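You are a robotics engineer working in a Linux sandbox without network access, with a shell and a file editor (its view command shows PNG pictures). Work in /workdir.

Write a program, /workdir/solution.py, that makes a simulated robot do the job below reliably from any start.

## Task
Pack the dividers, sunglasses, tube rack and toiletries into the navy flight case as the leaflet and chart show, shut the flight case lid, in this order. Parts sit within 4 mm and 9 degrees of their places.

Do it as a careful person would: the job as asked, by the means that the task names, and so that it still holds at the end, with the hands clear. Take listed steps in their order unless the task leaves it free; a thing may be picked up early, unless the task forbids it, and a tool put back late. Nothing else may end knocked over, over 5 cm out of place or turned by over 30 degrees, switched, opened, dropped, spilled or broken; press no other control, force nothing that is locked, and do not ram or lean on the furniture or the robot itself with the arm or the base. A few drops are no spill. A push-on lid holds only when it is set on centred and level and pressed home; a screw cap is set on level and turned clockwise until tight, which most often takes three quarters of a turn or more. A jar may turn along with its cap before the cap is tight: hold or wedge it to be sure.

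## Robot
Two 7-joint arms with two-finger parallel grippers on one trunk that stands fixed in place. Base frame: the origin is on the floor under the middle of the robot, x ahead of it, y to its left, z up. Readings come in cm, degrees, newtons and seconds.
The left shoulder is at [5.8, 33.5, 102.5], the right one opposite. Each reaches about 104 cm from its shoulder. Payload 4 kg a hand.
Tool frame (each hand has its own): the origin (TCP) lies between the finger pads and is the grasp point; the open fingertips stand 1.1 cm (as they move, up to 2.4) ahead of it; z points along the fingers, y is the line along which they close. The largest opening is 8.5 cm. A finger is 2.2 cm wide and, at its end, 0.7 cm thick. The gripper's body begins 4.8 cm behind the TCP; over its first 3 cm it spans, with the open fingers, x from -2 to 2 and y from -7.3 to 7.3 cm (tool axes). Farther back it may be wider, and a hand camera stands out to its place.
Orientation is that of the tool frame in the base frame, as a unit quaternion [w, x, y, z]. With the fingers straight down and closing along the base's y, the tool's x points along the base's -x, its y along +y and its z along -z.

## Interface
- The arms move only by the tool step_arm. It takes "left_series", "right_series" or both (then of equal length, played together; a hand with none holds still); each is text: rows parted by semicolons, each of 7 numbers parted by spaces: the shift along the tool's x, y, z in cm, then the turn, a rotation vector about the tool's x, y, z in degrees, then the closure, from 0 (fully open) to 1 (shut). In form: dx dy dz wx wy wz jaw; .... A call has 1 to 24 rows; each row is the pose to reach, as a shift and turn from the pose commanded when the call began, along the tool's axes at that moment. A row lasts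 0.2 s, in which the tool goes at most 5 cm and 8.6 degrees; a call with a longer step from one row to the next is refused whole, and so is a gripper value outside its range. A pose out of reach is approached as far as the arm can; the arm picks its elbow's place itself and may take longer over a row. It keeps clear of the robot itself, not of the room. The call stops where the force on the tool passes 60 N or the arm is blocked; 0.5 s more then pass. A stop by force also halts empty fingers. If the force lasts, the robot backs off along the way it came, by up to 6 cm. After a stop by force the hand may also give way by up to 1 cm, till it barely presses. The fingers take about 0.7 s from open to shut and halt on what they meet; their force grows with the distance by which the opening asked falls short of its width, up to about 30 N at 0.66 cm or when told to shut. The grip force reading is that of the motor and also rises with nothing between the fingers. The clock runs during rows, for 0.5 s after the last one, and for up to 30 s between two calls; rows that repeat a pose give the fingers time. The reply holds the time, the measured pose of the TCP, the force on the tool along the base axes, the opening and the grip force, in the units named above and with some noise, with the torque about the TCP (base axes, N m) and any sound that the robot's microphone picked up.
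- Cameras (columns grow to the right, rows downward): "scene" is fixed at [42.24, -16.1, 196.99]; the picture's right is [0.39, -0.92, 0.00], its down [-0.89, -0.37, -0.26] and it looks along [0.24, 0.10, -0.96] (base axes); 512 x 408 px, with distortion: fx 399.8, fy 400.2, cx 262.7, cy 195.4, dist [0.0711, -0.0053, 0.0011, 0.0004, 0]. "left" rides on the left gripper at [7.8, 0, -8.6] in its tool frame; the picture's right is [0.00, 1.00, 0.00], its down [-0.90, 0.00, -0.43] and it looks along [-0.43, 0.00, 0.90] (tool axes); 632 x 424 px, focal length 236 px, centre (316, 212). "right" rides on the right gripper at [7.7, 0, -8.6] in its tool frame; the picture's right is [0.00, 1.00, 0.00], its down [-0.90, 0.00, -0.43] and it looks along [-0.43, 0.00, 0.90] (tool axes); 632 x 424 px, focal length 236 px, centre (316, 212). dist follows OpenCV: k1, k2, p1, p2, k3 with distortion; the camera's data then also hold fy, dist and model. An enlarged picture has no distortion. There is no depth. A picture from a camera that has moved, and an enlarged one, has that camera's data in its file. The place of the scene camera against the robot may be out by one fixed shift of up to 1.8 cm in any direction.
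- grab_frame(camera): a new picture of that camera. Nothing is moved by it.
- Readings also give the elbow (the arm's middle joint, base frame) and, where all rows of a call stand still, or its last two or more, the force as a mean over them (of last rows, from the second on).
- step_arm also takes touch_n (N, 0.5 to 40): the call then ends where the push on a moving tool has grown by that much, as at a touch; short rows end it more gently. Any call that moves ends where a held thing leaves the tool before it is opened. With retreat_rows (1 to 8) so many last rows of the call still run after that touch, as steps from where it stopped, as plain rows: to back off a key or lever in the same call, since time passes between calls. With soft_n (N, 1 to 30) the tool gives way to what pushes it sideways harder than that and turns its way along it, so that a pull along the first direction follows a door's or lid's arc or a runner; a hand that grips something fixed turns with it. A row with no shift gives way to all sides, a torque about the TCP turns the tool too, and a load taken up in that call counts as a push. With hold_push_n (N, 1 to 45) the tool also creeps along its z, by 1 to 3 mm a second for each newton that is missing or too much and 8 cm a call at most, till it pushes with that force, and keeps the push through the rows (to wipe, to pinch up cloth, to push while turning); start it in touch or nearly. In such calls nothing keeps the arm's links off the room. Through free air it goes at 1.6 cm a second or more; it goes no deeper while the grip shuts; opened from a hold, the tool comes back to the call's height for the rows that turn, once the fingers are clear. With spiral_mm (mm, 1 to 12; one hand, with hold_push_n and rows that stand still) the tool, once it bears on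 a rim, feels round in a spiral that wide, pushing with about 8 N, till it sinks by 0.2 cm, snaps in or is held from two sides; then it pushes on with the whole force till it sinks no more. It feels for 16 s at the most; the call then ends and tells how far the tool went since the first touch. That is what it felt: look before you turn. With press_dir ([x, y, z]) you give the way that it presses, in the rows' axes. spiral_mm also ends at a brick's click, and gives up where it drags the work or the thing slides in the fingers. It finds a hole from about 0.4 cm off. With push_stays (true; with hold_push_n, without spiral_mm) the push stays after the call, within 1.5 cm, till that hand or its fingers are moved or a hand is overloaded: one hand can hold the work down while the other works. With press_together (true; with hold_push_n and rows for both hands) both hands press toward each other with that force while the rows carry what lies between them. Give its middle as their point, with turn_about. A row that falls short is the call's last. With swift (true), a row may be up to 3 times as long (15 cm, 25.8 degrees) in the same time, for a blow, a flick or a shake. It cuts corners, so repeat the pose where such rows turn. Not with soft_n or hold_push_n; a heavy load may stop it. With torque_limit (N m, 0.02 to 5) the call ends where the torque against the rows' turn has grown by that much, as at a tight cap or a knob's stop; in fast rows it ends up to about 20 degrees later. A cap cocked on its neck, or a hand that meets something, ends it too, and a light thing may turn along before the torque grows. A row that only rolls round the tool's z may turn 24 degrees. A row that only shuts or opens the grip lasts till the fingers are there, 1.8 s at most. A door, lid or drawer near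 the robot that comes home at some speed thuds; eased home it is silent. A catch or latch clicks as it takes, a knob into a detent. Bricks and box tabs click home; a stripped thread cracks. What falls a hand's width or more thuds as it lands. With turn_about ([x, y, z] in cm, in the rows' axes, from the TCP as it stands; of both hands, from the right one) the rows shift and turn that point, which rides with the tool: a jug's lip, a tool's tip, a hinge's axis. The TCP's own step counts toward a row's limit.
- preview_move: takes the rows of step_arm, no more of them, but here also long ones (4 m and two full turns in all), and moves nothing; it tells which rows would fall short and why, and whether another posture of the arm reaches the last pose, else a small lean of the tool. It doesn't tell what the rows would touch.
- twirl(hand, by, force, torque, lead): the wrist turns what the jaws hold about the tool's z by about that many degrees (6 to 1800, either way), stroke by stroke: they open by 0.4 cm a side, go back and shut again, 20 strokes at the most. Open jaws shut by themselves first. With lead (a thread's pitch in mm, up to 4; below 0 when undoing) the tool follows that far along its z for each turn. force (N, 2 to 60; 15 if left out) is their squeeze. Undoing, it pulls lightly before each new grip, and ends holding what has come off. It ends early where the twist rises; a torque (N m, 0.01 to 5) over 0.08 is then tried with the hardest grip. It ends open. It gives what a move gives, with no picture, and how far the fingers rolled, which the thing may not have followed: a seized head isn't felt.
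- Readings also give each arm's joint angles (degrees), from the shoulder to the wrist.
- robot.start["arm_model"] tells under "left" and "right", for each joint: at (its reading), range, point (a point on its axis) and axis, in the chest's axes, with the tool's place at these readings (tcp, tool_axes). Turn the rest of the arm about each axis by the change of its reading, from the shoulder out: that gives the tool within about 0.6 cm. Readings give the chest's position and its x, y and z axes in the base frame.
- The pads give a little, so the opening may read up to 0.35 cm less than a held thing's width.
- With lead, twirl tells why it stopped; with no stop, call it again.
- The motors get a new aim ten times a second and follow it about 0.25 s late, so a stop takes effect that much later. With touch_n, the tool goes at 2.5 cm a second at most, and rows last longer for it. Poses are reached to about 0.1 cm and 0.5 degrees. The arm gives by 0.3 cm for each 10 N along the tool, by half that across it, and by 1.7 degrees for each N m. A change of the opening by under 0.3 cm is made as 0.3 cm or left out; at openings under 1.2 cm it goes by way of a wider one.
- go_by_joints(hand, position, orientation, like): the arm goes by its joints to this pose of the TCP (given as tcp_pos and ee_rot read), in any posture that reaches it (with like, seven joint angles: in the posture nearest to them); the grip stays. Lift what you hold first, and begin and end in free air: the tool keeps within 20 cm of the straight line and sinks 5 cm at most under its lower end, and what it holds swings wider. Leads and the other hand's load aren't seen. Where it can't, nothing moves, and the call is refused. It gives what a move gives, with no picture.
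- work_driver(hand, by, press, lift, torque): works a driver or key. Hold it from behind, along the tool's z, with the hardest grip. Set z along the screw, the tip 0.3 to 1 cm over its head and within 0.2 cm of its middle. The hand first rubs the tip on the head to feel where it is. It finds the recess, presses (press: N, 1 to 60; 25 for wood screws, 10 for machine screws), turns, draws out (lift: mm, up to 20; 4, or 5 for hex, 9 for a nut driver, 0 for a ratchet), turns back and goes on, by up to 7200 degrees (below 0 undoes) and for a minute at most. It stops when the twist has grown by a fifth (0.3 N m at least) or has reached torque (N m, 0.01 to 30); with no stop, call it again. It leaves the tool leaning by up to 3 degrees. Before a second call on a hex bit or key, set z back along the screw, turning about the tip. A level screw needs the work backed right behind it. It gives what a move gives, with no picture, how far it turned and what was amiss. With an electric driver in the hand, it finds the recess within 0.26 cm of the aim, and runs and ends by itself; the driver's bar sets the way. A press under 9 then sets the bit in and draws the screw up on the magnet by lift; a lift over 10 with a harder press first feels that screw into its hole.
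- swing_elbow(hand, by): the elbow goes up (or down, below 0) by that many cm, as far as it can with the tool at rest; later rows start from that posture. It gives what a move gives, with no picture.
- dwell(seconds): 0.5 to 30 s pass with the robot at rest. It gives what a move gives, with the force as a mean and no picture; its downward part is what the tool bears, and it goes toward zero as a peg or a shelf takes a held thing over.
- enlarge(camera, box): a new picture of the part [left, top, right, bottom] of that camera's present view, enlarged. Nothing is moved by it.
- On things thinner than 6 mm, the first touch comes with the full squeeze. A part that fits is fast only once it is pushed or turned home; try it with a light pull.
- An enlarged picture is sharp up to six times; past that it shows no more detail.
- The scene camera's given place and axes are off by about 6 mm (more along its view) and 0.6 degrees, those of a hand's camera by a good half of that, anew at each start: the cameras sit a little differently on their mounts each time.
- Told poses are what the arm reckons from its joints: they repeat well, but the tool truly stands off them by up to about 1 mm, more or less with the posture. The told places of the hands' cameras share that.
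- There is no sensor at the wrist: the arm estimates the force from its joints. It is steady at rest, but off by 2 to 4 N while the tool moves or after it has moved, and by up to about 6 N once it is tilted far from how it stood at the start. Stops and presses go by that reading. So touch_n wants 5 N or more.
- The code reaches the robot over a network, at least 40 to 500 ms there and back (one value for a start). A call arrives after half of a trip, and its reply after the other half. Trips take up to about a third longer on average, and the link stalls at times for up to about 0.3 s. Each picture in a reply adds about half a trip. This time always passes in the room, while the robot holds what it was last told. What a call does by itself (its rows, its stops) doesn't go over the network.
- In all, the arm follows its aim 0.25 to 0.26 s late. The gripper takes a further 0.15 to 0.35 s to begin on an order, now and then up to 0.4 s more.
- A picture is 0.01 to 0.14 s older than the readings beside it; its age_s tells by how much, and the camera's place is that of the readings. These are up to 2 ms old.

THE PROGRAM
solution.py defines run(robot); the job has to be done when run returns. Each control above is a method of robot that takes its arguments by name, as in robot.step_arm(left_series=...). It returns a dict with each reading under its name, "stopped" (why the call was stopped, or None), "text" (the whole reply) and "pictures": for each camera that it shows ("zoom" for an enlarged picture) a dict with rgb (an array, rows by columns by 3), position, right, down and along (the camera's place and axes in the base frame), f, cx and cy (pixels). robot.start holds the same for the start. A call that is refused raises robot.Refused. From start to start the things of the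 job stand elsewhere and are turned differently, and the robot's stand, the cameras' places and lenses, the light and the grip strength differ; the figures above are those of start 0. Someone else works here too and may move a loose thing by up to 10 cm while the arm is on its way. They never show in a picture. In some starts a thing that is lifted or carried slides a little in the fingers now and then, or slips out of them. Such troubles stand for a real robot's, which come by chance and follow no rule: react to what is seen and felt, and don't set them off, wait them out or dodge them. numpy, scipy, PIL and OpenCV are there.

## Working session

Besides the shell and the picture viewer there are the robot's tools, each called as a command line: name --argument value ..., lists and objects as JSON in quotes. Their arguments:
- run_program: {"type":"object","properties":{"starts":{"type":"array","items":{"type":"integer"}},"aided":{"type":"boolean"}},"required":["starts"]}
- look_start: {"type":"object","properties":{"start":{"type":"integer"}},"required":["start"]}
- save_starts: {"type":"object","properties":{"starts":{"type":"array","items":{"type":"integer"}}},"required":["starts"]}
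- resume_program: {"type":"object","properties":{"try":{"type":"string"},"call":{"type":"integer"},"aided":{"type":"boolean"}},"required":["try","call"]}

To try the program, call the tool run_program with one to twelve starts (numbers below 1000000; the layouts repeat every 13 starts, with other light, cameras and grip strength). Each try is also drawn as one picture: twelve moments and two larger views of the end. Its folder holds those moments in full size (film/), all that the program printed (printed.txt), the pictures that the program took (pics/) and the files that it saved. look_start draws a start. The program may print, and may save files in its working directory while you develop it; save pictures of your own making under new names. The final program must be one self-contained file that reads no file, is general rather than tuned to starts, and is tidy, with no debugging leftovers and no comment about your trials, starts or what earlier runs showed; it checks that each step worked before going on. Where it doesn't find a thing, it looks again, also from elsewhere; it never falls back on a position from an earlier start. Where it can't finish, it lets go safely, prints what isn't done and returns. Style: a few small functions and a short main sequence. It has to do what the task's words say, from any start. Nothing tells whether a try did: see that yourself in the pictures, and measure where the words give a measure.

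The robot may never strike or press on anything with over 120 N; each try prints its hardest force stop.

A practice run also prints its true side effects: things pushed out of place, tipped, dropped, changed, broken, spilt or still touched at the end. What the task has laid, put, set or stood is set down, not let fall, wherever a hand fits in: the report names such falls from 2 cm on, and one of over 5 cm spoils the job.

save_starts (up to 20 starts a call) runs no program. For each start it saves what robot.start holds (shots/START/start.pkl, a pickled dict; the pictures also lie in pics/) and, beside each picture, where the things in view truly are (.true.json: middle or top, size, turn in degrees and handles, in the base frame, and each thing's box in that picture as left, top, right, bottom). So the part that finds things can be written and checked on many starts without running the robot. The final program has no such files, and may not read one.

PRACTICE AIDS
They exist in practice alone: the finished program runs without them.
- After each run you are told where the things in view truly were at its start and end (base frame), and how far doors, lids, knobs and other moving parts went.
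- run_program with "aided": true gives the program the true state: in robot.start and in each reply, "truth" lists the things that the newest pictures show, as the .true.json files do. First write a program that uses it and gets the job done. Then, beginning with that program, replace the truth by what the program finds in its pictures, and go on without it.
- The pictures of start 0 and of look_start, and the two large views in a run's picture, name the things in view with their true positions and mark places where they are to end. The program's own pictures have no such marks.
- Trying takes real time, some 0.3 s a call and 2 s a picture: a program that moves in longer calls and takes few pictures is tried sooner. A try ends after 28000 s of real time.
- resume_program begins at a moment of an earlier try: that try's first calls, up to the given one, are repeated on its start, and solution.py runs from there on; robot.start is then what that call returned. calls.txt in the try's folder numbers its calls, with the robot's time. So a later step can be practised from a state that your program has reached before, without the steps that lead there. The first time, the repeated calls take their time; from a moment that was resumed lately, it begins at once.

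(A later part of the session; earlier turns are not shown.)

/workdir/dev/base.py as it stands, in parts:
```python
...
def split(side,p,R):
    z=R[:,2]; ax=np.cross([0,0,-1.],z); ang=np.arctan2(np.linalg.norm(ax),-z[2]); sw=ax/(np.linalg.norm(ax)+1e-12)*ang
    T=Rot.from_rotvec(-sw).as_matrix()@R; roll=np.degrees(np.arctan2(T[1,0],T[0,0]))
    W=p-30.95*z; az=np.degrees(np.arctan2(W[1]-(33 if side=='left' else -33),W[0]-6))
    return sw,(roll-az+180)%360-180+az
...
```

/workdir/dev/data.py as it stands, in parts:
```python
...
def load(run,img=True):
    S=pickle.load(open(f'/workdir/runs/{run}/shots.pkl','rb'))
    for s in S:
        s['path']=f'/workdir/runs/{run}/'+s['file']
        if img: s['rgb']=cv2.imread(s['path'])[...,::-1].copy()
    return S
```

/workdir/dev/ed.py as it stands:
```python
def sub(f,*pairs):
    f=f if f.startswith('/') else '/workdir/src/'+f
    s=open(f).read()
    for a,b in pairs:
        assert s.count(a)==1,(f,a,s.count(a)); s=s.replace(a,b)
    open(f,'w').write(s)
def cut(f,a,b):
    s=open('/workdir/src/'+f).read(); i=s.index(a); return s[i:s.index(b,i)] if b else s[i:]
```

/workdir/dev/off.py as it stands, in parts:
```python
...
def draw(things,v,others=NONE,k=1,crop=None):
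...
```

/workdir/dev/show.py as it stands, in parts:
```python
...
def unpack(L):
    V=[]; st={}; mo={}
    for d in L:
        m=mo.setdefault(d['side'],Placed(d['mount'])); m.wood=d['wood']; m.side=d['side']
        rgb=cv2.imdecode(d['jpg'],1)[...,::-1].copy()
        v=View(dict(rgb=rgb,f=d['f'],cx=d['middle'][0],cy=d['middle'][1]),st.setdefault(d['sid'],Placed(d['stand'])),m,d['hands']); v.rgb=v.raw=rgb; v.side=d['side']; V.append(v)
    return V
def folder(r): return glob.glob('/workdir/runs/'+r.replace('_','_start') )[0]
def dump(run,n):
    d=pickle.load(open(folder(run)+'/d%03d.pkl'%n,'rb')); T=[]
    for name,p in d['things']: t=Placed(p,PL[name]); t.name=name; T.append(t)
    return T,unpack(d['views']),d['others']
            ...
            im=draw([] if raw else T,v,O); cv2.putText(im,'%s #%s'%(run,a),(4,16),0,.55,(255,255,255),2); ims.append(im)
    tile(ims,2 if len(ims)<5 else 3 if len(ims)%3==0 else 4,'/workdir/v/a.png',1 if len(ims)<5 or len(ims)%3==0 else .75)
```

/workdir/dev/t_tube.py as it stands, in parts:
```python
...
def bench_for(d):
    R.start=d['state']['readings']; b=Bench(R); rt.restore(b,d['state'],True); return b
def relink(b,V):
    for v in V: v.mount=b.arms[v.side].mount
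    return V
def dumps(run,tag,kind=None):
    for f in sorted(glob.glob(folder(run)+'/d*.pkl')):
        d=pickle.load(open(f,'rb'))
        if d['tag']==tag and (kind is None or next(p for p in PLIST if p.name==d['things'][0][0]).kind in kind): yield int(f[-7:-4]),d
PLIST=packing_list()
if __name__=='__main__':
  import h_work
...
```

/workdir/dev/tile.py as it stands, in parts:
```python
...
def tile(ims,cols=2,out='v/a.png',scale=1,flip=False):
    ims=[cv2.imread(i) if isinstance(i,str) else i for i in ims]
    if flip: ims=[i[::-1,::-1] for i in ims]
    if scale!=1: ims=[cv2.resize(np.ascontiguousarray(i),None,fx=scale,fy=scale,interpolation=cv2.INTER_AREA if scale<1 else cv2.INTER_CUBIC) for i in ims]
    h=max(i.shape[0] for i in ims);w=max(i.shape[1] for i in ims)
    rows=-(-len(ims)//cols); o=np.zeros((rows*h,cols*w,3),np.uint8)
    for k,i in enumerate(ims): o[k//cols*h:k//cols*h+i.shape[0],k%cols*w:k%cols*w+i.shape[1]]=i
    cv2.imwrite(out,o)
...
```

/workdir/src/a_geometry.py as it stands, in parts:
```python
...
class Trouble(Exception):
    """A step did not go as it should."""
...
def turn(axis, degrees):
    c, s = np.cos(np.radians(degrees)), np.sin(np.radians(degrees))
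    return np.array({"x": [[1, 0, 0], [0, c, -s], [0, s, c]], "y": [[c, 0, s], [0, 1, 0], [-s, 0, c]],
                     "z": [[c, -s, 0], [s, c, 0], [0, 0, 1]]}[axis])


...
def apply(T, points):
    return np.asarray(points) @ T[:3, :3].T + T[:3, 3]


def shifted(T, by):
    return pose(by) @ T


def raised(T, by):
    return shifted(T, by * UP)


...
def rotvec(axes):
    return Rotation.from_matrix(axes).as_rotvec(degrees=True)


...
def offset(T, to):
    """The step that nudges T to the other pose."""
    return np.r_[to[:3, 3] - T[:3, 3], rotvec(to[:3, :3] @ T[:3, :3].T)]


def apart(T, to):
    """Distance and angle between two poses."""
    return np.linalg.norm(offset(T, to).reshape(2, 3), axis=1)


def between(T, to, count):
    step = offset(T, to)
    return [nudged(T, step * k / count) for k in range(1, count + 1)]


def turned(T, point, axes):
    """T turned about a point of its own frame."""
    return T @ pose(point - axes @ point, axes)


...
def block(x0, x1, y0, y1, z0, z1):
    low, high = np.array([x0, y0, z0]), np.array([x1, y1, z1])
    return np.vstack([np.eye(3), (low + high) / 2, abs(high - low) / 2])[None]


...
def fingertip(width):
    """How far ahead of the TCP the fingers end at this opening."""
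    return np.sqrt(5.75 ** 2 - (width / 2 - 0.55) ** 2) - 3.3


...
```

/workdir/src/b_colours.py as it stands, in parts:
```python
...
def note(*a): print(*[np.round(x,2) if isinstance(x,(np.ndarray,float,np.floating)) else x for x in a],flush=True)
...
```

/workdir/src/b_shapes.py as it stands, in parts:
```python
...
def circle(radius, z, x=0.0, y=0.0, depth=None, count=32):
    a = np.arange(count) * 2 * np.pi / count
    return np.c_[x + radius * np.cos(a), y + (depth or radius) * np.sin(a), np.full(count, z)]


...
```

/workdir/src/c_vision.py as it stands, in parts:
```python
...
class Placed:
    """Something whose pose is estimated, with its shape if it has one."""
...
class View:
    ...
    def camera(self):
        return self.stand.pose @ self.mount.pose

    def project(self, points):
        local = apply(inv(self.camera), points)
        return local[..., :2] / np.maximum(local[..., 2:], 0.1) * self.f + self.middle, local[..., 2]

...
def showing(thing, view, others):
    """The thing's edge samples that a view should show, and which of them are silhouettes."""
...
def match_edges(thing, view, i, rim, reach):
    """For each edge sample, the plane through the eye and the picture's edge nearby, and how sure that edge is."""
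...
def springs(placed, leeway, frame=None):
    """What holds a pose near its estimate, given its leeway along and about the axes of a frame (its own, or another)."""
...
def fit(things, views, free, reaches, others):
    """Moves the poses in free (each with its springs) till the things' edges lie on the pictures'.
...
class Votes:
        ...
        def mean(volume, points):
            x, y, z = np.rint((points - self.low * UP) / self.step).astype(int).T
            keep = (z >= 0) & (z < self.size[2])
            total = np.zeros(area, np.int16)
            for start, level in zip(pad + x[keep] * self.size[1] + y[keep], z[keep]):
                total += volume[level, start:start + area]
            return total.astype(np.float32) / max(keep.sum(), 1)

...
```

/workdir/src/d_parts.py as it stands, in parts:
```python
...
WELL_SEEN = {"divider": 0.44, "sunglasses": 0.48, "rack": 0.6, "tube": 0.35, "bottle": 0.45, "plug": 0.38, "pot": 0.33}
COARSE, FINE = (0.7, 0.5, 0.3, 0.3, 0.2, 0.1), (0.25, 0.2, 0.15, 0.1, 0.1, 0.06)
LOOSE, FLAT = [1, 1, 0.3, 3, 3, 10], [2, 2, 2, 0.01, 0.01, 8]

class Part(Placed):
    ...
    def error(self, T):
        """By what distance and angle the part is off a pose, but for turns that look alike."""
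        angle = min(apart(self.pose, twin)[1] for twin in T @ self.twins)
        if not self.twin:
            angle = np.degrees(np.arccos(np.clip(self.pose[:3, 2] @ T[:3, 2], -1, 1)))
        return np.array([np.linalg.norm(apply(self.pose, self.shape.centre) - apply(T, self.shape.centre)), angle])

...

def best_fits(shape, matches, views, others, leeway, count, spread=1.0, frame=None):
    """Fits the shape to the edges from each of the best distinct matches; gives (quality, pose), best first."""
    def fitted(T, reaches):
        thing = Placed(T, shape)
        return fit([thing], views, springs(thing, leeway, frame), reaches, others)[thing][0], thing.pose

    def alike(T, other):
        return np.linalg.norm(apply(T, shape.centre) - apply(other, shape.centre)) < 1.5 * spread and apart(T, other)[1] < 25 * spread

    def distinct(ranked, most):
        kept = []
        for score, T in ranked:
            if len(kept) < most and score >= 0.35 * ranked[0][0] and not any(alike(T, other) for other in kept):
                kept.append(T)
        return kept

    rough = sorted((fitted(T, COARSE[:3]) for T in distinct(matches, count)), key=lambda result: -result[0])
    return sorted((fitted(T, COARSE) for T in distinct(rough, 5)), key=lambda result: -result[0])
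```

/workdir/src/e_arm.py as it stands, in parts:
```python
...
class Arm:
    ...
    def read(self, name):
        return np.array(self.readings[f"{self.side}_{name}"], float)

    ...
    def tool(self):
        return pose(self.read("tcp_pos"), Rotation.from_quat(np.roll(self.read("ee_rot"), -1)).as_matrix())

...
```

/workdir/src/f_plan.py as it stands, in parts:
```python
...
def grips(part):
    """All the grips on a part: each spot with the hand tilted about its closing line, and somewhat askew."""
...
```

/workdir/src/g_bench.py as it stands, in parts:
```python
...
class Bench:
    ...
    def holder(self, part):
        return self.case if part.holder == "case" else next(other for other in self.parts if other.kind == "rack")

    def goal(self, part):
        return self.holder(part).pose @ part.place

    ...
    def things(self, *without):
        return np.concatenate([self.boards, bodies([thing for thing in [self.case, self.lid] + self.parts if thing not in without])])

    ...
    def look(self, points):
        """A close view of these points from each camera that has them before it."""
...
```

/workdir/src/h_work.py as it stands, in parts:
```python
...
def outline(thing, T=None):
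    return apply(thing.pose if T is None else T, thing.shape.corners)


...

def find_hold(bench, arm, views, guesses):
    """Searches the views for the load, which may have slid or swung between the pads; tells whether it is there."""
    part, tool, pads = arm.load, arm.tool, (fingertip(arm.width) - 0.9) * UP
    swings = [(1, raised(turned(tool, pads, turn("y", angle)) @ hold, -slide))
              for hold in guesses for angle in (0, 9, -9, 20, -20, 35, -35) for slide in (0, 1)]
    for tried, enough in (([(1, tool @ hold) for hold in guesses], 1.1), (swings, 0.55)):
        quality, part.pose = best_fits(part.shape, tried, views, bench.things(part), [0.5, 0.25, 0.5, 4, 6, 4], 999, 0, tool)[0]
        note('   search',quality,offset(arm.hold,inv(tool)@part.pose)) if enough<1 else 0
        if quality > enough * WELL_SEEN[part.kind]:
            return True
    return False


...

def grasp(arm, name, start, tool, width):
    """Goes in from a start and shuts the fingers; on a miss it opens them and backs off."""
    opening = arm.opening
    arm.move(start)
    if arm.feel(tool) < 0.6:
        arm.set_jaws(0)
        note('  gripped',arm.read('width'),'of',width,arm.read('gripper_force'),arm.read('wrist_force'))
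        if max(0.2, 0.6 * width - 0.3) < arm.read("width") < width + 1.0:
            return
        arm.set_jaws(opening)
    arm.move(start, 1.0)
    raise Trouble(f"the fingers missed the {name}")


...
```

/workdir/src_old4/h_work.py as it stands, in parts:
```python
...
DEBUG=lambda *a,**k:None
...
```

```bash
cd /workdir/dev; export OMP_NUM_THREADS=1 OPENBLAS_NUM_THREADS=1; cat > t_x.py <<'EOF'
from t_tube import *
for n in (137,138,139):
    d=pickle.load(open(folder('018_27')+'/d%d.pkl'%n,'rb')); b=bench_for(d); V=relink(b,unpack(d['views'])); r=b.parts[6]
    G=[(1,shifted(r.pose,[x,y,0])) for x in (-1,0,1) for y in (-3,-2,-1,0)]
    q,T=best_fits(r.shape,G,V,b.things(r),LOOSE,99,0)[0]; print(n,q,T[:3,3],rotvec(T[:3,:3])[2],b.arms['left'].tool[:3,3],b.arms['left'].read('joint angles'))
EOF
python t_x.py; cd ../runs/018_start27; ls film | head -14
```

```text
137 0.840086473732622 [67.76  6.9  74.49] 0.07910067038944253 [74.42  4.68 85.17] [ 11.4  81.4 -24.6   2.3  -1.9  95.6  77.7]
138 0.4814387116476398 [67.43  4.52 74.43] -4.579491622923387 [74.27  4.37 85.17] [ 11.7  81.5  -9.7   1.4 -17.2  96.5  78.1]
139 0.5758417496999569 [67.53  4.52 74.5 ] -3.624633098153264 [73.35  4.74 86.03] [   1.9   59.3  -26.8   56.9   -2.1   49.8 -102.3]
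00_0s.png
01_74s.png
02_188s.png
03_370s.png
04_720s.png
05_986s.png
06_1493s.png
07_2042s.png
08_2649s.png
09_3099s.png
10_3619s.png
11_4043s.png
```

```bash
cd /workdir; grep -h -B1 "spiral" runs/*/log.txt 2>/dev/null | grep -v "^--" | cut -c1-60 | paste - - | head -20; echo; grep -v "^   route\|review" runs/018_start27/log.txt | cut -c1-125 | sed -e 's/stopped in row/row/; s/the force on the tool changed.*/F/' | awk '/tube rack/{exit} {print}' | grep -v "measure.*holder\|confirm" | tail -n 42
```

```text
  down [ 0.02 -0.04  1.18] [-2.  -0.7  3. ]	  spiral [0.06 0.12 1.22]
  down [-0.56  0.1   1.4 ] [ 2.6 -1.9 -0.5]	  spiral [-0.21  0.04  0.93]
  down [-0.01  0.01  1.87] [ 4.3 -1.9 -0.9]	  spiral [0.36 0.25 1.93]
   stop stopped in row 4 (right hand): it sank and bears aga	  spiral [ 0.58 -0.19 -0.19]
  down [0.27 0.04 2.18] [ 2.2 -0.9 -0.8]	  spiral [0.52 0.06 2.19]
  down [0.2  0.06 2.15] [ 3.2 -1.8 -1.8]	  spiral [0.19 0.43 2.13]
   stop stopped in row 4 (left hand): it sank and bears agai	  spiral [ 0.14  0.32 -0.32]

  down [ 0.01 -0.01 -0.14] [2.  0.1 0.5]
  is off by [0.15 0.39]
divider left at [67.16 45.53 75.93] grip [0.   0.   3.55] 1.1 0 t1 h7 r83 cost 0.12 3.4
  gripped 1.08 of 1.1 28.8 [ 1.2  0.1 -0.4]
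  measure [0.71] hold [-0.    0.08  0.18  0.63 -0.47 -0.13] #16@288
  put t0 h-142 r-89 ease 0.0 gap 0.6
  down [ 0.01 -0.02 -0.06] [-0.9 -0.1  2.1]
  is off by [0.09 0.2 ]
white sunglasses left at [77.09 35.6  76.8 ] grip [-3.2  -0.02  6.08] 2.05 1.6 t8 h66 r15 cost 0.08 4.3
  gripped 2.08 of 2.05 28.1 [0.6 1.  0.3]
  measure [0.65] hold [0.04 0.09 0.02 0.27 0.05 0.41] #22@344
  put t0 h174 r-89 ease 0.4 gap 0.1
  down [-0.03  0.02  0.01] [ 1.5 -0.1 -0.6]
  is off by [0.21 1.84]
green sunglasses left at [52.14 25.16 76.42] grip [ 0.   -0.02  5.33] 2.05 0.0 t0 h30 r-63 cost 0.0 4.3
  gripped 2.08 of 2.05 29.4 [0.3 1.  0.3]
   search 0.51 [ 0.02  0.11 -0.04 -0.21 -0.48 -0.24]
  measure [0.6] hold [-0.04  0.1   0.05 -0.06 -0.32 -0.21] #28@398
  put t0 h-80 r-90 ease -0.0 gap -0.19
   stop row 24 (left hand): F
  down [-0.02  0.    0.13] [ 1.4 -0.2  1.8]
  is off by [0.19 0.5 ]
yellow sunglasses left at [88.01 46.42 74.9 ] grip [-5.    2.39  0.53] 0.55 0.9 t46 h24 r26 cost 2.07 1.1
  gripped 0.84 of 0.55 28.8 [-1.4  2.4 -1.3]
  measure [0.58] hold [ 0.19  0.07  0.12 -0.13 -1.66  3.05] #34@466
  hand over [ 0.88 -0.02  5.05] 2.05 t72 h-124 r-73 t65 h68 r151
  measure [0.67] hold [ 0.    0.02 -0.03 -1.01  0.37 -1.05] #35@495
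  measure [0.69] hold [ 0.    0.01 -0.02 -0.34 -0.14 -0.23] #36@517
  gripped 2.08 of 2.05 29.0 [ 1.  -2.4 -3.7]
  measure [0.6] hold [-0.16 -0.02 -0.35 -0.32 -7.94  0.44] #37@537
  put t42 h90 r90 ease 0.8 gap -0.12
  put t34 h90 r89 ease 1.2 gap 0.1
  down [ 0.01 -0.03  0.04] [ 1.3 -0.8 -2. ]
  is off by [0.84 0.25]
yellow sunglasses left at [68.79 20.29 77.76] grip [ 3.2  -0.18  6.07] 2.05 2.35 t5 h0 r-89 cost 2.65 2.6
  gripped 0.68 of 2.05 28.1 [-0.8 -0.3  0.4]
Looking again: the fingers missed the yellow sunglasses.
refine 0.61 [67.97 14.94 73.86]
lid 0.53 99.43 #45@776
  found yellow sunglasses 1 0.66 [68.71 20.06 76.91] [-0.    0.01  1.  ]
missing []
  is off by [0.1  1.15]
```

```bash
cd /workdir; grep -v "^   route\|review" runs/018_start27/log.txt | cut -c1-125 | sed -e 's/stopped in row/row/; s/the force on the tool changed.*/F/' | awk '/^hand gel/{f=1} f' | head -n 62; echo; grep -v "^   route\|review" runs/018_start26/log.txt | cut -c1-125 | sed -e 's/stopped in row/row/; s/the force on the tool changed.*/F/' | grep -A7 "^white" | head -30
```

```text
hand gel left at [ 60.31 -18.21  77.66] grip [-0.21  0.    6.  ] 2.4 0 t8 h-17 r-15 cost 0.03 4.7
  confirm 0.51 [0.15 0.73] #217@3213
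  gripped 2.36 of 2.4 28.8 [ 3.6 -1.1  0.9]
   search 0.42 [-0.01  0.12 -0.09  0.19 -1.15 -0.4 ]
  measure [0.43] hold [-0.06  0.1  -0.04  0.32 -1.24 -0.38] #218@3225
  put t9 h-41 r-40 ease -0.0 gap 0.41
   search 0.33 [ 0.01 -0.46  0.42  2.53  2.85  6.94]
  measure [0.33 0.74] hold [-0.15 -0.44  0.4   2.48  1.46  6.89] holder [-0.13  0.07  0.   -0.02] #219@3232
  put t8 h-71 r-45 ease -0.0 gap 0.38
   search 0.35 [ 0.12 -0.29  0.11  3.03  1.33  3.33]
  measure [0.39 0.79] hold [-0.12 -0.25  0.08  2.85 -0.72  3.1 ] holder [-0.06  0.04  0.01 -0.04] #220@3235
  measure [0.37 0.72] hold [ 0.07  0.01  0.01 -0.29  0.34  0.02] holder [ 0.06 -0.03  0.    0.05] #221@3238
   stop row 9 (left hand): F
   stop row 7 (left hand): F
  down [ 0.04 -0.03  1.09] [ 2.8 -1.   0. ]
   stop row 4 (left hand): it sank and bears again, or is held from two sides; the commanded pose is now th
  spiral [ 0.14  0.32 -0.32]
  confirm 0.57 [0.58 1.25] #222@3262
  is off by [0.17 0.76]
perfume right at [ 67.72 -18.11  77.57] grip [0.   0.   7.51] 2.4 0 t0 h-52 r-36 cost 0.0 4.7
  confirm 0.6 [0.12 0.78] #223@3288
  gripped 2.4 of 2.4 29.2 [ 0.8 -1.2 -0.2]
  measure [0.56] hold [-0.08  0.06  0.05  0.36 -0.73  8.38] #224@3300
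  put t0 h-85 r-55 ease 0.0 gap 0.7
   search 0.48 [ 0.03  0.02 -0.08 -0.12 -0.02 -0.08]
  measure [0.52 0.8 ] hold [-0.   -0.02  0.   -0.1   0.07 -0.07] holder [-0.05  0.07 -0.02  0.31] #225@3304
  measure [0.43 0.77] hold [ 0.01  0.03  0.02 -0.38  0.19 -0.01] holder [ 0.01 -0.07 -0.    0.02] #226@3307
  down [ 0.02 -0.01 -0.02] [ 1.4 -1.   1.4]
  confirm 0.48 [0.08 1.39] #227@3318
  is off by [0.08 1.31]
lip balm right at [ 80.21 -25.37  77.04] grip [-0.21  0.    6.7 ] 2.4 0 t8 h33 r36 cost 0.03 4.7
  confirm 0.67 [0.16 0.64] #228@3329
  gripped 2.4 of 2.4 28.9 [ 2.  -1.4 -0.4]
   search 0.46 [-0.03 -0.08 -0.03  2.24  0.73  6.74]
  measure [0.49] hold [-0.02 -0.06  0.03  1.97  0.46  6.65] #229@3340
  put t7 h-66 r-45 ease -0.0 gap 0.9
   search 0.34 [ 0.99  0.52  0.66 -7.72 16.83 -1.39]
  measure [0.31 0.74] hold [ 0.98  0.34  0.66 -7.21 16.54 -1.04] holder [0.   0.03 0.01 0.29] #230@3352
  put t10 h-59 r146 ease -0.0 gap 1.55
   search 0.23 [ -1.04  -0.4   -0.71   4.38 -19.5    4.39]
#231@3368
Looking again: the lip balm is not to be seen in the hand.
   stop row 15 (right hand): F
refine 0.61 [68.09 12.57 73.94]
lid 0.51 99.22 #233@3524
missing []
lip balm left at [55.07 -6.03 77.18] grip [0.   0.   6.71] 2.4 0 t0 h5 r143 cost 0.0 4.7
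  confirm 0.6 [0.18 0.53] #234@3538
  gripped 2.4 of 2.4 28.7 [ 2.7 -1.   0.9]
   search 0.42 [-0.09  0.12  0.24 -0.8  -6.53  3.64]
  measure [0.48] hold [-0.08  0.11  0.24 -0.56 -6.15  3.61] #235@3549
  put t6 h-140 r-144 ease -0.0 gap 0.62
   search 0.37 [-0.84  0.12  0.48 -0.1   4.34  5.38]
  measure [0.27 0.73] hold [-0.64  0.3   0.33 -1.03  4.8   5.09] holder [-0.12  0.19 -0.1   0.5 ] #236@3556
  put t1 h-126 r-162 ease -0.0 gap 1.42
   search 0.44 [ 0.75 -0.37 -0.49  3.2   3.4  14.72]
  measure [0.42 0.8 ] hold [ 0.81 -0.32 -0.56  2.93  3.46 14.69] holder [ 0.04 -0.08  0.06 -0.19] #237@3559
  put t2 h-132 r7 ease -0.0 gap 1.0
   search 0.43 [ 0.12  0.02 -0.2  -1.67 -1.17 -7.97]
  measure [0.43 0.77] hold [ 0.07 -0.01 -0.19 -1.65 -1.37 -7.99] holder [-0.03 -0.12  0.04 -0.02] #238@3572
  put t0 h-127 r23 ease 0.0 gap 0.76
   search 0.34 [ 0.02  0.01  0.01 -0.12 -0.31 -2.  ]

white sunglasses left at [53.3  13.94 76.38] grip [ 0.   -0.18  5.32] 2.05 0.75 t5 h-9 r-99 cost 0.01 4.3
  confirm 0.75 [0.06 0.37] #21@320
  gripped 2.08 of 2.05 26.1 [ 1.  -0.3  0.8]
  measure [0.64] hold [ 0.14 -0.33 -0.08  5.34  0.47  0.49] #22@330
  put t3 h6 r-89 ease 1.2 gap 0.16
  measure [0.66 0.67] hold [-0.05 -0.06  0.08  1.1  -0.29 -0.31] holder [-0.05  0.13 -0.03 -0.06] #23@341
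  measure [0.69 0.67] hold [ 0.01  0.05  0.05 -0.67 -0.03 -0.02] holder [ 0.01 -0.04  0.04 -0.01] #24@343
  down [ 0.   -0.05  0.  ] [ 1.  -1.7  1. ]
--
white sunglasses left at [75.9  10.11 77.68] grip [-3.2  -0.34  6.05] 2.05 3.1 t13 h3 r89 cost 0.28 5.5
  confirm 0.57 [0.46 1.31] #27@381
  gripped 0.75 of 2.05 25.8 [-4.6 -0.7  2.1]
Looking again: the fingers missed the white sunglasses.
refine 0.6 [68.34  4.99 73.75]
lid 0.53 99.47 #29@533
missing []
  is off by [0.21 0.62]
```

```bash
cd /workdir/dev; export OMP_NUM_THREADS=1 OPENBLAS_NUM_THREADS=1; cat > showc.py <<'EOF'
from show import *
ims=[]
for a in sys.argv[1:]:
    if '_' in a: run=a; continue
    raw=a.endswith('r'); T,V,O=dump(run,int(a.rstrip('r')))
    for v in V:
        im=draw(T,v,O,crop=400); cv2.putText(im,'%s #%s'%(run,a),(4,16),0,.55,(255,255,255),2); ims.append(im)
tile(ims,4,'/workdir/v/a.png',1)
EOF
python showc.py 018_27 218 219 221 230 236 238
```

```text
(no output)
```

View /workdir/v/a.png

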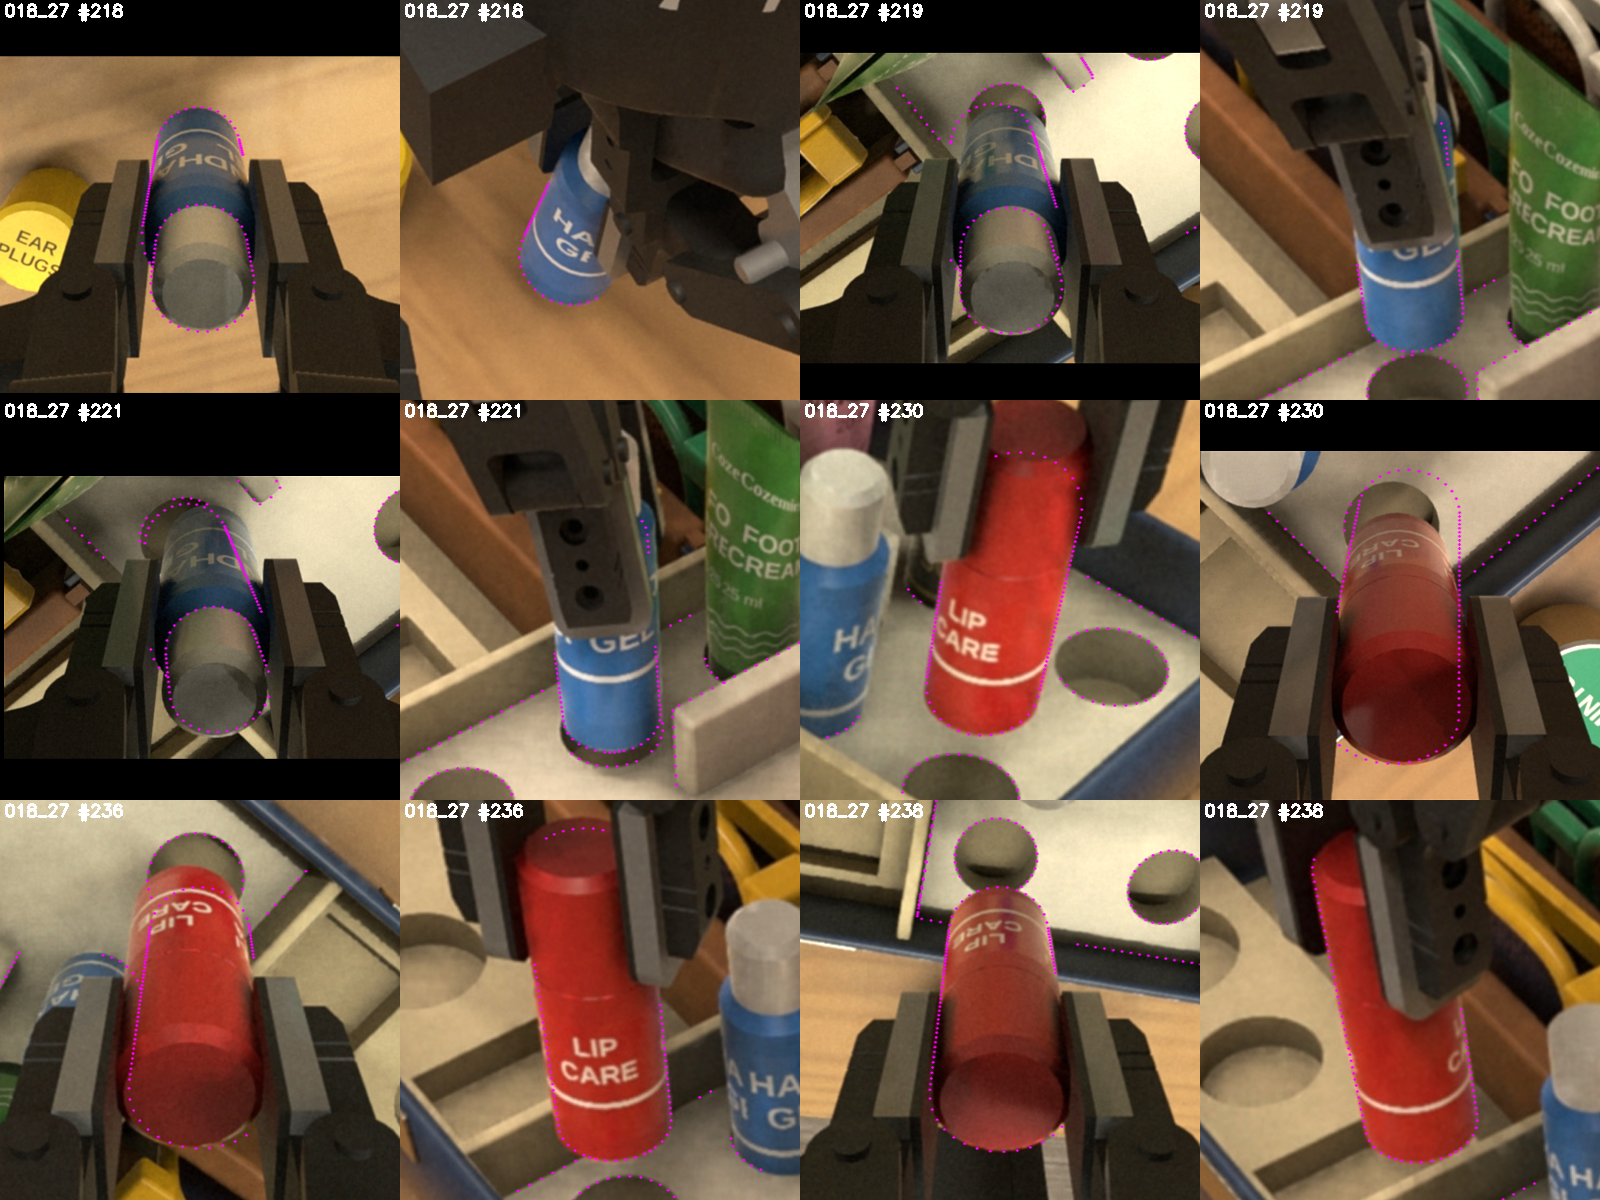

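```bash
cd /workdir/dev; export OMP_NUM_THREADS=1 OPENBLAS_NUM_THREADS=1; cat > t_x.py <<'EOF'
from t_tube import *
for run in ('018_26','018_27'):
  rows=[]
  for n,d in dumps(run,'measure'):
    if len(d['things'])<2 or len(d['views'])<2 or n%3: continue
    b=bench_for(d); V=relink(b,unpack(d['views'])); arm=next(a for a in b.arms.values() if a.load); part=arm.load; h=b.holder(part)
    for v in V: v.stand.pose=b.arms[v.side].tool
    far=next(v for v in V if v.side!=arm.side); near=next(v for v in V if v.side==arm.side)
    fit([h],[near],springs(h,[0.3,0.3,0.03,.01,.01,.6]),COARSE[1:],b.things(h))
    P=apply(b.goal(part),[0,0,1.5]); p0,z=far.project(P)
    q=fit([h],[far],springs(far.stand,[.1]*6),COARSE[1:],b.things(h))[h][0]
    e=(far.project(P)[0]-p0)*z/far.f
    if n%12==0: print(run,n,part.name[:6],arm.side,e,round(q,2))
    rows.append(e)
  print(np.std(rows,0),np.abs(rows).max(0))
  for n,d in dumps(run,'lid'): print({s:offset(CAMERA,a['mount']).round(2).tolist() for s,a in d['state']['arms'].items()}) if n<150 else 0
EOF
python t_x.py | cut -c1-150
```

```text
018_26 12 divide left [-0.24 -0.03] 0.73
018_26 24 white  left [ 0.05 -0.02] 0.72
018_26 60 night  left [-0.11 -0.08] 0.78
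018_26 72 foot c right [-0.05 -0.2 ] 0.82
018_26 84 foot c right [-0.06 -0.07] 0.83
018_26 108 lip ba right [-0.04 -0.07] 0.73
[0.06 0.06] [0.24 0.2 ]
{'left': [0.45, 0.03, -0.24, -0.08, -0.53, 0.44], 'right': [0.02, -0.03, 0.04, 0.07, -0.33, -0.06]}
{'left': [0.39, 0.01, -0.27, -0.13, -0.45, 0.43], 'right': [-0.06, 0.05, 0.15, 0.15, -0.28, -0.04]}
{'left': [0.39, 0.01, -0.3, -0.13, -0.47, 0.41], 'right': [-0.06, 0.06, 0.14, 0.14, -0.31, -0.04]}
{'left': [0.38, -0.0, -0.31, -0.13, -0.48, 0.42], 'right': [-0.05, 0.09, 0.12, 0.13, -0.32, -0.04]}
{'left': [0.38, -0.0, -0.31, -0.13, -0.48, 0.42], 'right': [-0.05, 0.09, 0.12, 0.13, -0.32, -0.04]}
018_27 12 divide left [0.03 0.17] 0.73
018_27 24 white  left [0.16 0.05] 0.73
018_27 48 tube r right [ 0.1 -0.2] 0.64
018_27 60 sun cr left [ 0.11 -0.07] 0.73
018_27 180 foot c right [ 0.26 -0.05] 0.81
018_27 204 foot c right [ 0.21 -0.11] 0.8
018_27 240 lip ba left [ 0.03 -0.01] 0.63
[0.09 0.09] [0.35 0.2 ]
{'left': [-0.08, 0.03, -0.16, 0.31, -0.2, 0.21], 'right': [0.03, -0.13, 0.05, -0.09, -0.16, -0.11]}
{'left': [-0.14, 0.04, -0.19, 0.29, -0.08, 0.21], 'right': [0.04, -0.18, 0.04, -0.16, -0.19, -0.03]}
{'left': [-0.14, 0.02, -0.22, 0.29, -0.09, 0.2], 'right': [0.03, -0.14, 0.0, -0.16, -0.2, -0.03]}
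{'left': [-0.15, 0.03, -0.26, 0.27, -0.09, 0.17], 'right': [0.01, -0.12, -0.0, -0.17, -0.2, -0.02]}
```

```bash
cd /workdir/dev; export OMP_NUM_THREADS=1 OPENBLAS_NUM_THREADS=1; cat > t_seq.py <<'EOF'
"""replays the measures of each hold in sequence; prints how the foot of the part wanders in the hand"""
from t_tube import *
import h_work,re,collections; h_work.note=lambda *a:0
stats=collections.defaultdict(list)
for run in sys.argv[1:]:
    log=open(folder(run)+'/log.txt').read().split('\n'); eps=[]; cur=None
    for l in log:
        if l.startswith('  gripped'): cur=[]; eps.append(cur)
        elif l.startswith(('  down','Looking')): cur=None
        elif cur is not None and '#' in l and not 'confirm' in l: cur.append(int(re.search(r'#(\d+)',l).group(1)))
    for ep in eps:
        hold=None; feet=[]; Q=[]
        for n in ep:
            d=pickle.load(open(folder(run)+'/d%03d.pkl'%n,'rb')); b=bench_for(d); V=relink(b,unpack(d['views'])); b.look=lambda p:V
            arm=next((a for a in b.arms.values() if a.load),None)
            if arm is None: continue
            for v in V: v.stand.pose=b.arms[v.side].tool
            part=arm.load
            if hold is None:
                hold=arm.hold; g=min(grips(part),key=lambda g:apart(inv(g.tool),hold)@[1,.1]); sq=inv(g.square.tool); G=[hold]+between(hold,sq,round(apart(hold,sq)[1]/6))
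            else: G=[hold]
            arm.hold=hold; feet or feet.append(hold)
            try: measure(b,arm,b.holder(part) if len(d['things'])>1 else None,G)
            except Trouble as e: print(run,n,e); break
            hold=arm.hold; feet.append(hold)
        if len(feet)>2:
            F=np.array([f[:3,3] for f in feet[1:]]); sp=np.linalg.norm(F-np.median(F,0),axis=1).max(); part.pose=feet[-1]; an=max(part.error(f)[1] for f in feet[1:]); stats[part.kind].append((sp,an,np.linalg.norm(F[-1]-feet[0][:3,3])))
            if sp>0.25: print(run,ep,part.name,round(sp,2),round(an,1))
for k,v in stats.items(): v=np.array(v); print(k,len(v),'mean',v.mean(0),'max',v.max(0))
EOF
time python t_seq.py 018_26 018_27 > /tmp/a.txt &
python - <<'EOF'
import time; time.sleep(5)
from ed import *
sub('d_parts.py',
("def best_fits(shape, matches, views, others, leeway, count, spread=1.0, frame=None):","def best_fits(shape, matches, views, others, leeway, count, spread=1.0, frame=None, also={}):"),
("""        thing = Placed(T, shape)
        return fit([thing], views, springs(thing, leeway, frame), reaches, others)[thing][0], thing.pose
""","""        thing, before = Placed(T, shape), [placed.pose for placed in also]
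        quality = fit([thing], views, springs(thing, leeway, frame) | also, reaches, others)[thing][0]
        for placed, where in zip(also, before):
            placed.pose = where
        return quality, thing.pose
"""))
sub('h_work.py',
(cut('h_work.py','def find_hold','def grasp'),'''def stands(views, trusted=None):
    """Springs for the places that the views were taken from; the two arms agree only within a millimetre or two."""
    return {placed: spring for view in views if view.mount is not trusted for placed, spring in springs(view.stand, [0.08] * 6).items()}


def find_hold(bench, arm, views, guesses):
    """Searches the views for the load, which may have slid or swung between the pads; tells whether it is there."""
    def best(poses, leeway):
        return best_fits(part.shape, [(1, T) for T in poses], views, bench.things(part), leeway, 999, 0, tool, stands(views, arm.mount))[0]

    part, tool, pads = arm.load, arm.tool, (fingertip(arm.width) - 0.9) * UP
    quality, part.pose = best([tool @ hold for hold in guesses], SNUG)
    if quality < 1.1 * WELL_SEEN[part.kind]:
        other, T = best([raised(turned(tool, pads, turn("y", angle)) @ hold, -slide) for hold in guesses
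                         for angle in (0, 9, -9, 20, -20, 35, -35, 50, -50) for slide in (0, 1)], [0.5, 0.15, 0.5, 2, 6, 2])
        note('   search',quality,other,offset(arm.hold,inv(tool)@T)) if other>quality+0.06 else 0
        if other > quality + 0.06:
            quality, part.pose = other, T
    return quality > 0.55 * WELL_SEEN[part.kind]


def measure(bench, arm, holder=None, guesses=None):
    """Measures how the load sits in the hand, from guesses if that is in doubt, and where its holder is."""
    part, tool = arm.load, arm.tool
    part.pose = tool @ arm.hold
    points = outline(part)
    if holder:
        points = np.vstack([points, outline(part, bench.goal(part)) * [1, 1, 0] + (bench.level + INSERT) * UP])
    views, things = bench.look(np.vstack([points + [1.2, 1.2, 0], points - [1.2, 1.2, 0]])), [part] + [holder] * bool(holder)
    free = stands(views, arm.mount)
    before=holder and holder.pose
    if holder:
        free |= springs(holder, [0.3, 0.3, 0.05, 0.01, 0.01, 0.6])
        if fit([holder], views, free, COARSE, bench.things(holder))[holder][0] < 0.25:
            raise Trouble(f"the place for the {part.name} is not where it was")
    if not find_hold(bench, arm, views, guesses or [arm.hold]):
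        note(DEBUG('lost',things,views,bench.things(*things)))
        raise Trouble(f"the {part.name} is not to be seen in the hand")
    seen = fit(things, views, free | springs(part, SNUG, tool), FINE, bench.things(*things))
    note('  measure',np.array([seen[t][0] for t in things]),'hold',offset(arm.hold,inv(tool)@part.pose),*(('holder',offset(before,holder.pose)[[0,1,2,5]]) if holder else ()),DEBUG('measure',things,views,bench.things(*things)))
    arm.hold = inv(tool) @ part.pose


'''))
sub('d_parts.py',("LOOSE, FLAT = [1, 1, 0.3, 3, 3, 10],","SNUG, LOOSE, FLAT = [0.1, 0.06, 0.1, 1.2, 1.5, 1.2], [1, 1, 0.3, 3, 3, 10],"))
EOF
python t_seq.py 018_26 018_27 > /tmp/b.txt; wait; cat /tmp/a.txt; echo; cat /tmp/b.txt
```

```text
018_26 [59, 60, 61] night cream 0.53 4.4
018_26 [64, 65, 66] night cream 1.41 11.2
018_26 [70, 71, 72] foot cream 0.34 1.0
018_26 [82, 83, 84] foot cream 0.71 5.3
018_26 [106, 107, 108] lip balm 1.62 7.7
018_26 [116, 117, 118] plug 0.45 4.2
018_27 [88, 89, 90, 91] night cream 0.32 7.3
018_27 [112, 113, 114, 115, 116] night cream 2.01 17.6
018_27 [174, 175, 176, 177, 178, 179, 180] foot cream 1.55 12.3
018_27 [192, 193, 194] foot cream 0.73 9.2
018_27 [224, 225, 226] perfume 0.81 8.8
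018_27 231 the lip balm is not to be seen in the hand
018_27 240 the lip balm is not to be seen in the hand
018_27 [235, 236, 237, 238, 239, 240] lip balm 1.51 4.2
divider 6 mean [0.14 0.95 0.12] max [0.24 2.61 0.17]
sunglasses 7 mean [0.09 1.57 0.21] max [0.21 3.1  0.35]
rack 2 mean [0.02 0.17 0.07] max [0.03 0.19 0.12]
tube 32 mean [0.34 5.5  0.43] max [ 2.01 17.56  1.9 ]
bottle 9 mean [0.55 3.38 0.41] max [1.62 8.76 1.68]
plug 2 mean [0.29 3.39 0.25] max [0.45 4.22 0.39]
pot 4 mean [0.09 4.99 0.1 ] max [0.13 8.74 0.14]

018_26 [70, 71, 72] foot cream 0.26 2.6
018_26 [82, 83, 84] foot cream 0.69 3.5
018_26 108 the lip balm is not to be seen in the hand
018_26 [116, 117, 118] plug 0.32 3.4
018_27 [88, 89, 90, 91] night cream 0.36 2.8
018_27 [99, 100, 101, 102] night cream 0.26 2.5
018_27 [112, 113, 114, 115, 116] night cream 0.26 1.5
018_27 [144, 145, 146, 147, 148, 149, 150] night cream 0.8 6.0
018_27 [174, 175, 176, 177, 178, 179, 180] foot cream 1.01 6.7
018_27 [218, 219, 220, 221] hand gel 0.26 2.9
018_27 [224, 225, 226] perfume 0.34 3.9
018_27 231 the lip balm is not to be seen in the hand
018_27 240 the lip balm is not to be seen in the hand
divider 6 mean [0.1  0.83 0.12] max [0.16 1.46 0.17]
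sunglasses 7 mean [0.1  1.35 0.21] max [0.19 2.79 0.35]
rack 2 mean [0.02 0.18 0.08] max [0.02 0.21 0.12]
tube 32 mean [0.18 2.01 0.27] max [1.01 6.67 0.81]
bottle 9 mean [0.15 1.66 0.2 ] max [0.34 3.86 0.41]
plug 2 mean [0.21 2.22 0.14] max [0.32 3.36 0.22]
pot 4 mean [0.05 1.35 0.11] max [0.08 2.01 0.15]
real	1m3.852s
user	1m2.621s
sys	0m0.909s
```

```bash
cd /workdir/dev; export OMP_NUM_THREADS=1 OPENBLAS_NUM_THREADS=1; cat > t_rep.py <<'EOF'
"""t_rep.py run first:last ... : measure dump 'last' from the hold that 'first' gives; draws edges by how well they are met"""
from t_tube import *
import h_work
def drawq(part,v,others,crop=400):
    im=draw([part],v,np.concatenate([others,block(-999,999,-999,999,-999,999)[:0]]),crop=crop)
    c,z=v.project(apply(part.pose,part.shape.centre)); h=max(8,int(part.shape.radius*1.2*v.f/z)); o=np.round(c-h); k=crop/2/h
    i,rim=showing(part,v,others)
    if len(i)>3:
        pts,nor,sure,pix=match_edges(part,v,i,rim,0.1); miss=(nor*(pts-v.camera[:3,3])).sum(1); good=sure*np.exp(-.5*(miss/1.5/np.hypot(.03,.7*pix))**2)
        for p,g in zip((v.project(pts)[0]-o)*k-.5,good): cv2.circle(im,(int(p[0]*16),int(p[1]*16)),20,(0,255,0) if g>.5 else (0,255,255) if g>.15 else (255,0,255),-1,cv2.LINE_AA,4)
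    return im
def setup(run,n):
    d=pickle.load(open(folder(run)+'/d%03d.pkl'%n,'rb')); b=bench_for(d); V=relink(b,unpack(d['views'])); b.look=lambda p:V
    for v in V: v.stand.pose=b.arms[v.side].tool
    return d,b,V,next(a for a in b.arms.values() if a.load)
if __name__=='__main__':
  ims=[]
  for a in sys.argv[1:]:
    if '_' in a: run=a; continue
    hold=None
    for n in map(int,a.split(':')):
        d,b,V,arm=setup(run,n); part=arm.load
        if hold is not None: arm.hold=hold
        try: measure(b,arm,b.holder(part) if len(d['things'])>1 else None)
        except Trouble as e: print(e)
        hold=arm.hold
    for v in V:
        im=drawq(part,v,b.things(part)); cv2.putText(im,'%s #%s'%(run,a),(4,16),0,.55,(255,255,255),2); ims.append(im)
  tile(ims,4,'/workdir/v/a.png',1)
EOF
python t_rep.py 018_26 82:84 106:108 116:118 018_27 174:180 229:231 235:240 | cut -c1-130
```

```text
  measure [0.57] hold [-0.12  0.09  0.05 -0.6  -0.75  3.16] 
  measure [0.34 0.79] hold [-0.55  0.28 -0.28 -1.45 -2.34  0.45] holder [ 0.  0. -0. -0.] 
  measure [0.54] hold [-0.12 -0.02 -0.01  0.11 -0.9  -0.13] 
   search 0.2 0.34 [-0.04 -0.   -1.39  0.14 -4.08 -0.11]
  measure [0.36 0.77] hold [-0.03 -0.01 -1.4   0.17 -4.06 -0.11] holder [ 0.    0.   -0.01  0.03] 
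  measure [0.71] hold [-0.16 -0.01  0.01  0.22 -1.73 -0.04] 
  measure [0.5  0.61] hold [ 0.33 -0.06 -0.15  0.64  3.21 -0.11] holder [-0.    0.    0.01 -0.  ] 
   search 0.19 0.28 [-1.22  0.13  0.51 -0.37 -6.45 -0.22]
  measure [0.27] hold [-1.25  0.16  0.49 -0.39 -6.59 -0.39] 
  measure [0.39 0.8 ] hold [ 0.17  0.51 -0.46 -1.65 -0.03 -3.19] holder [-0.01 -0.   -0.03 -0.02] 
  measure [0.56] hold [-0.02 -0.03  0.03  0.48 -0.14  0.3 ] 
  measure [0.24 0.83] hold [-0.07 -0.02  0.05  0.34 -0.93  0.1 ] holder [ 0.14  0.1  -0.02  0.07] 
  measure [0.51] hold [ 0.03  0.09  0.11 -0.43  0.73 -0.01] 

the lip balm is not to be seen in the hand
```

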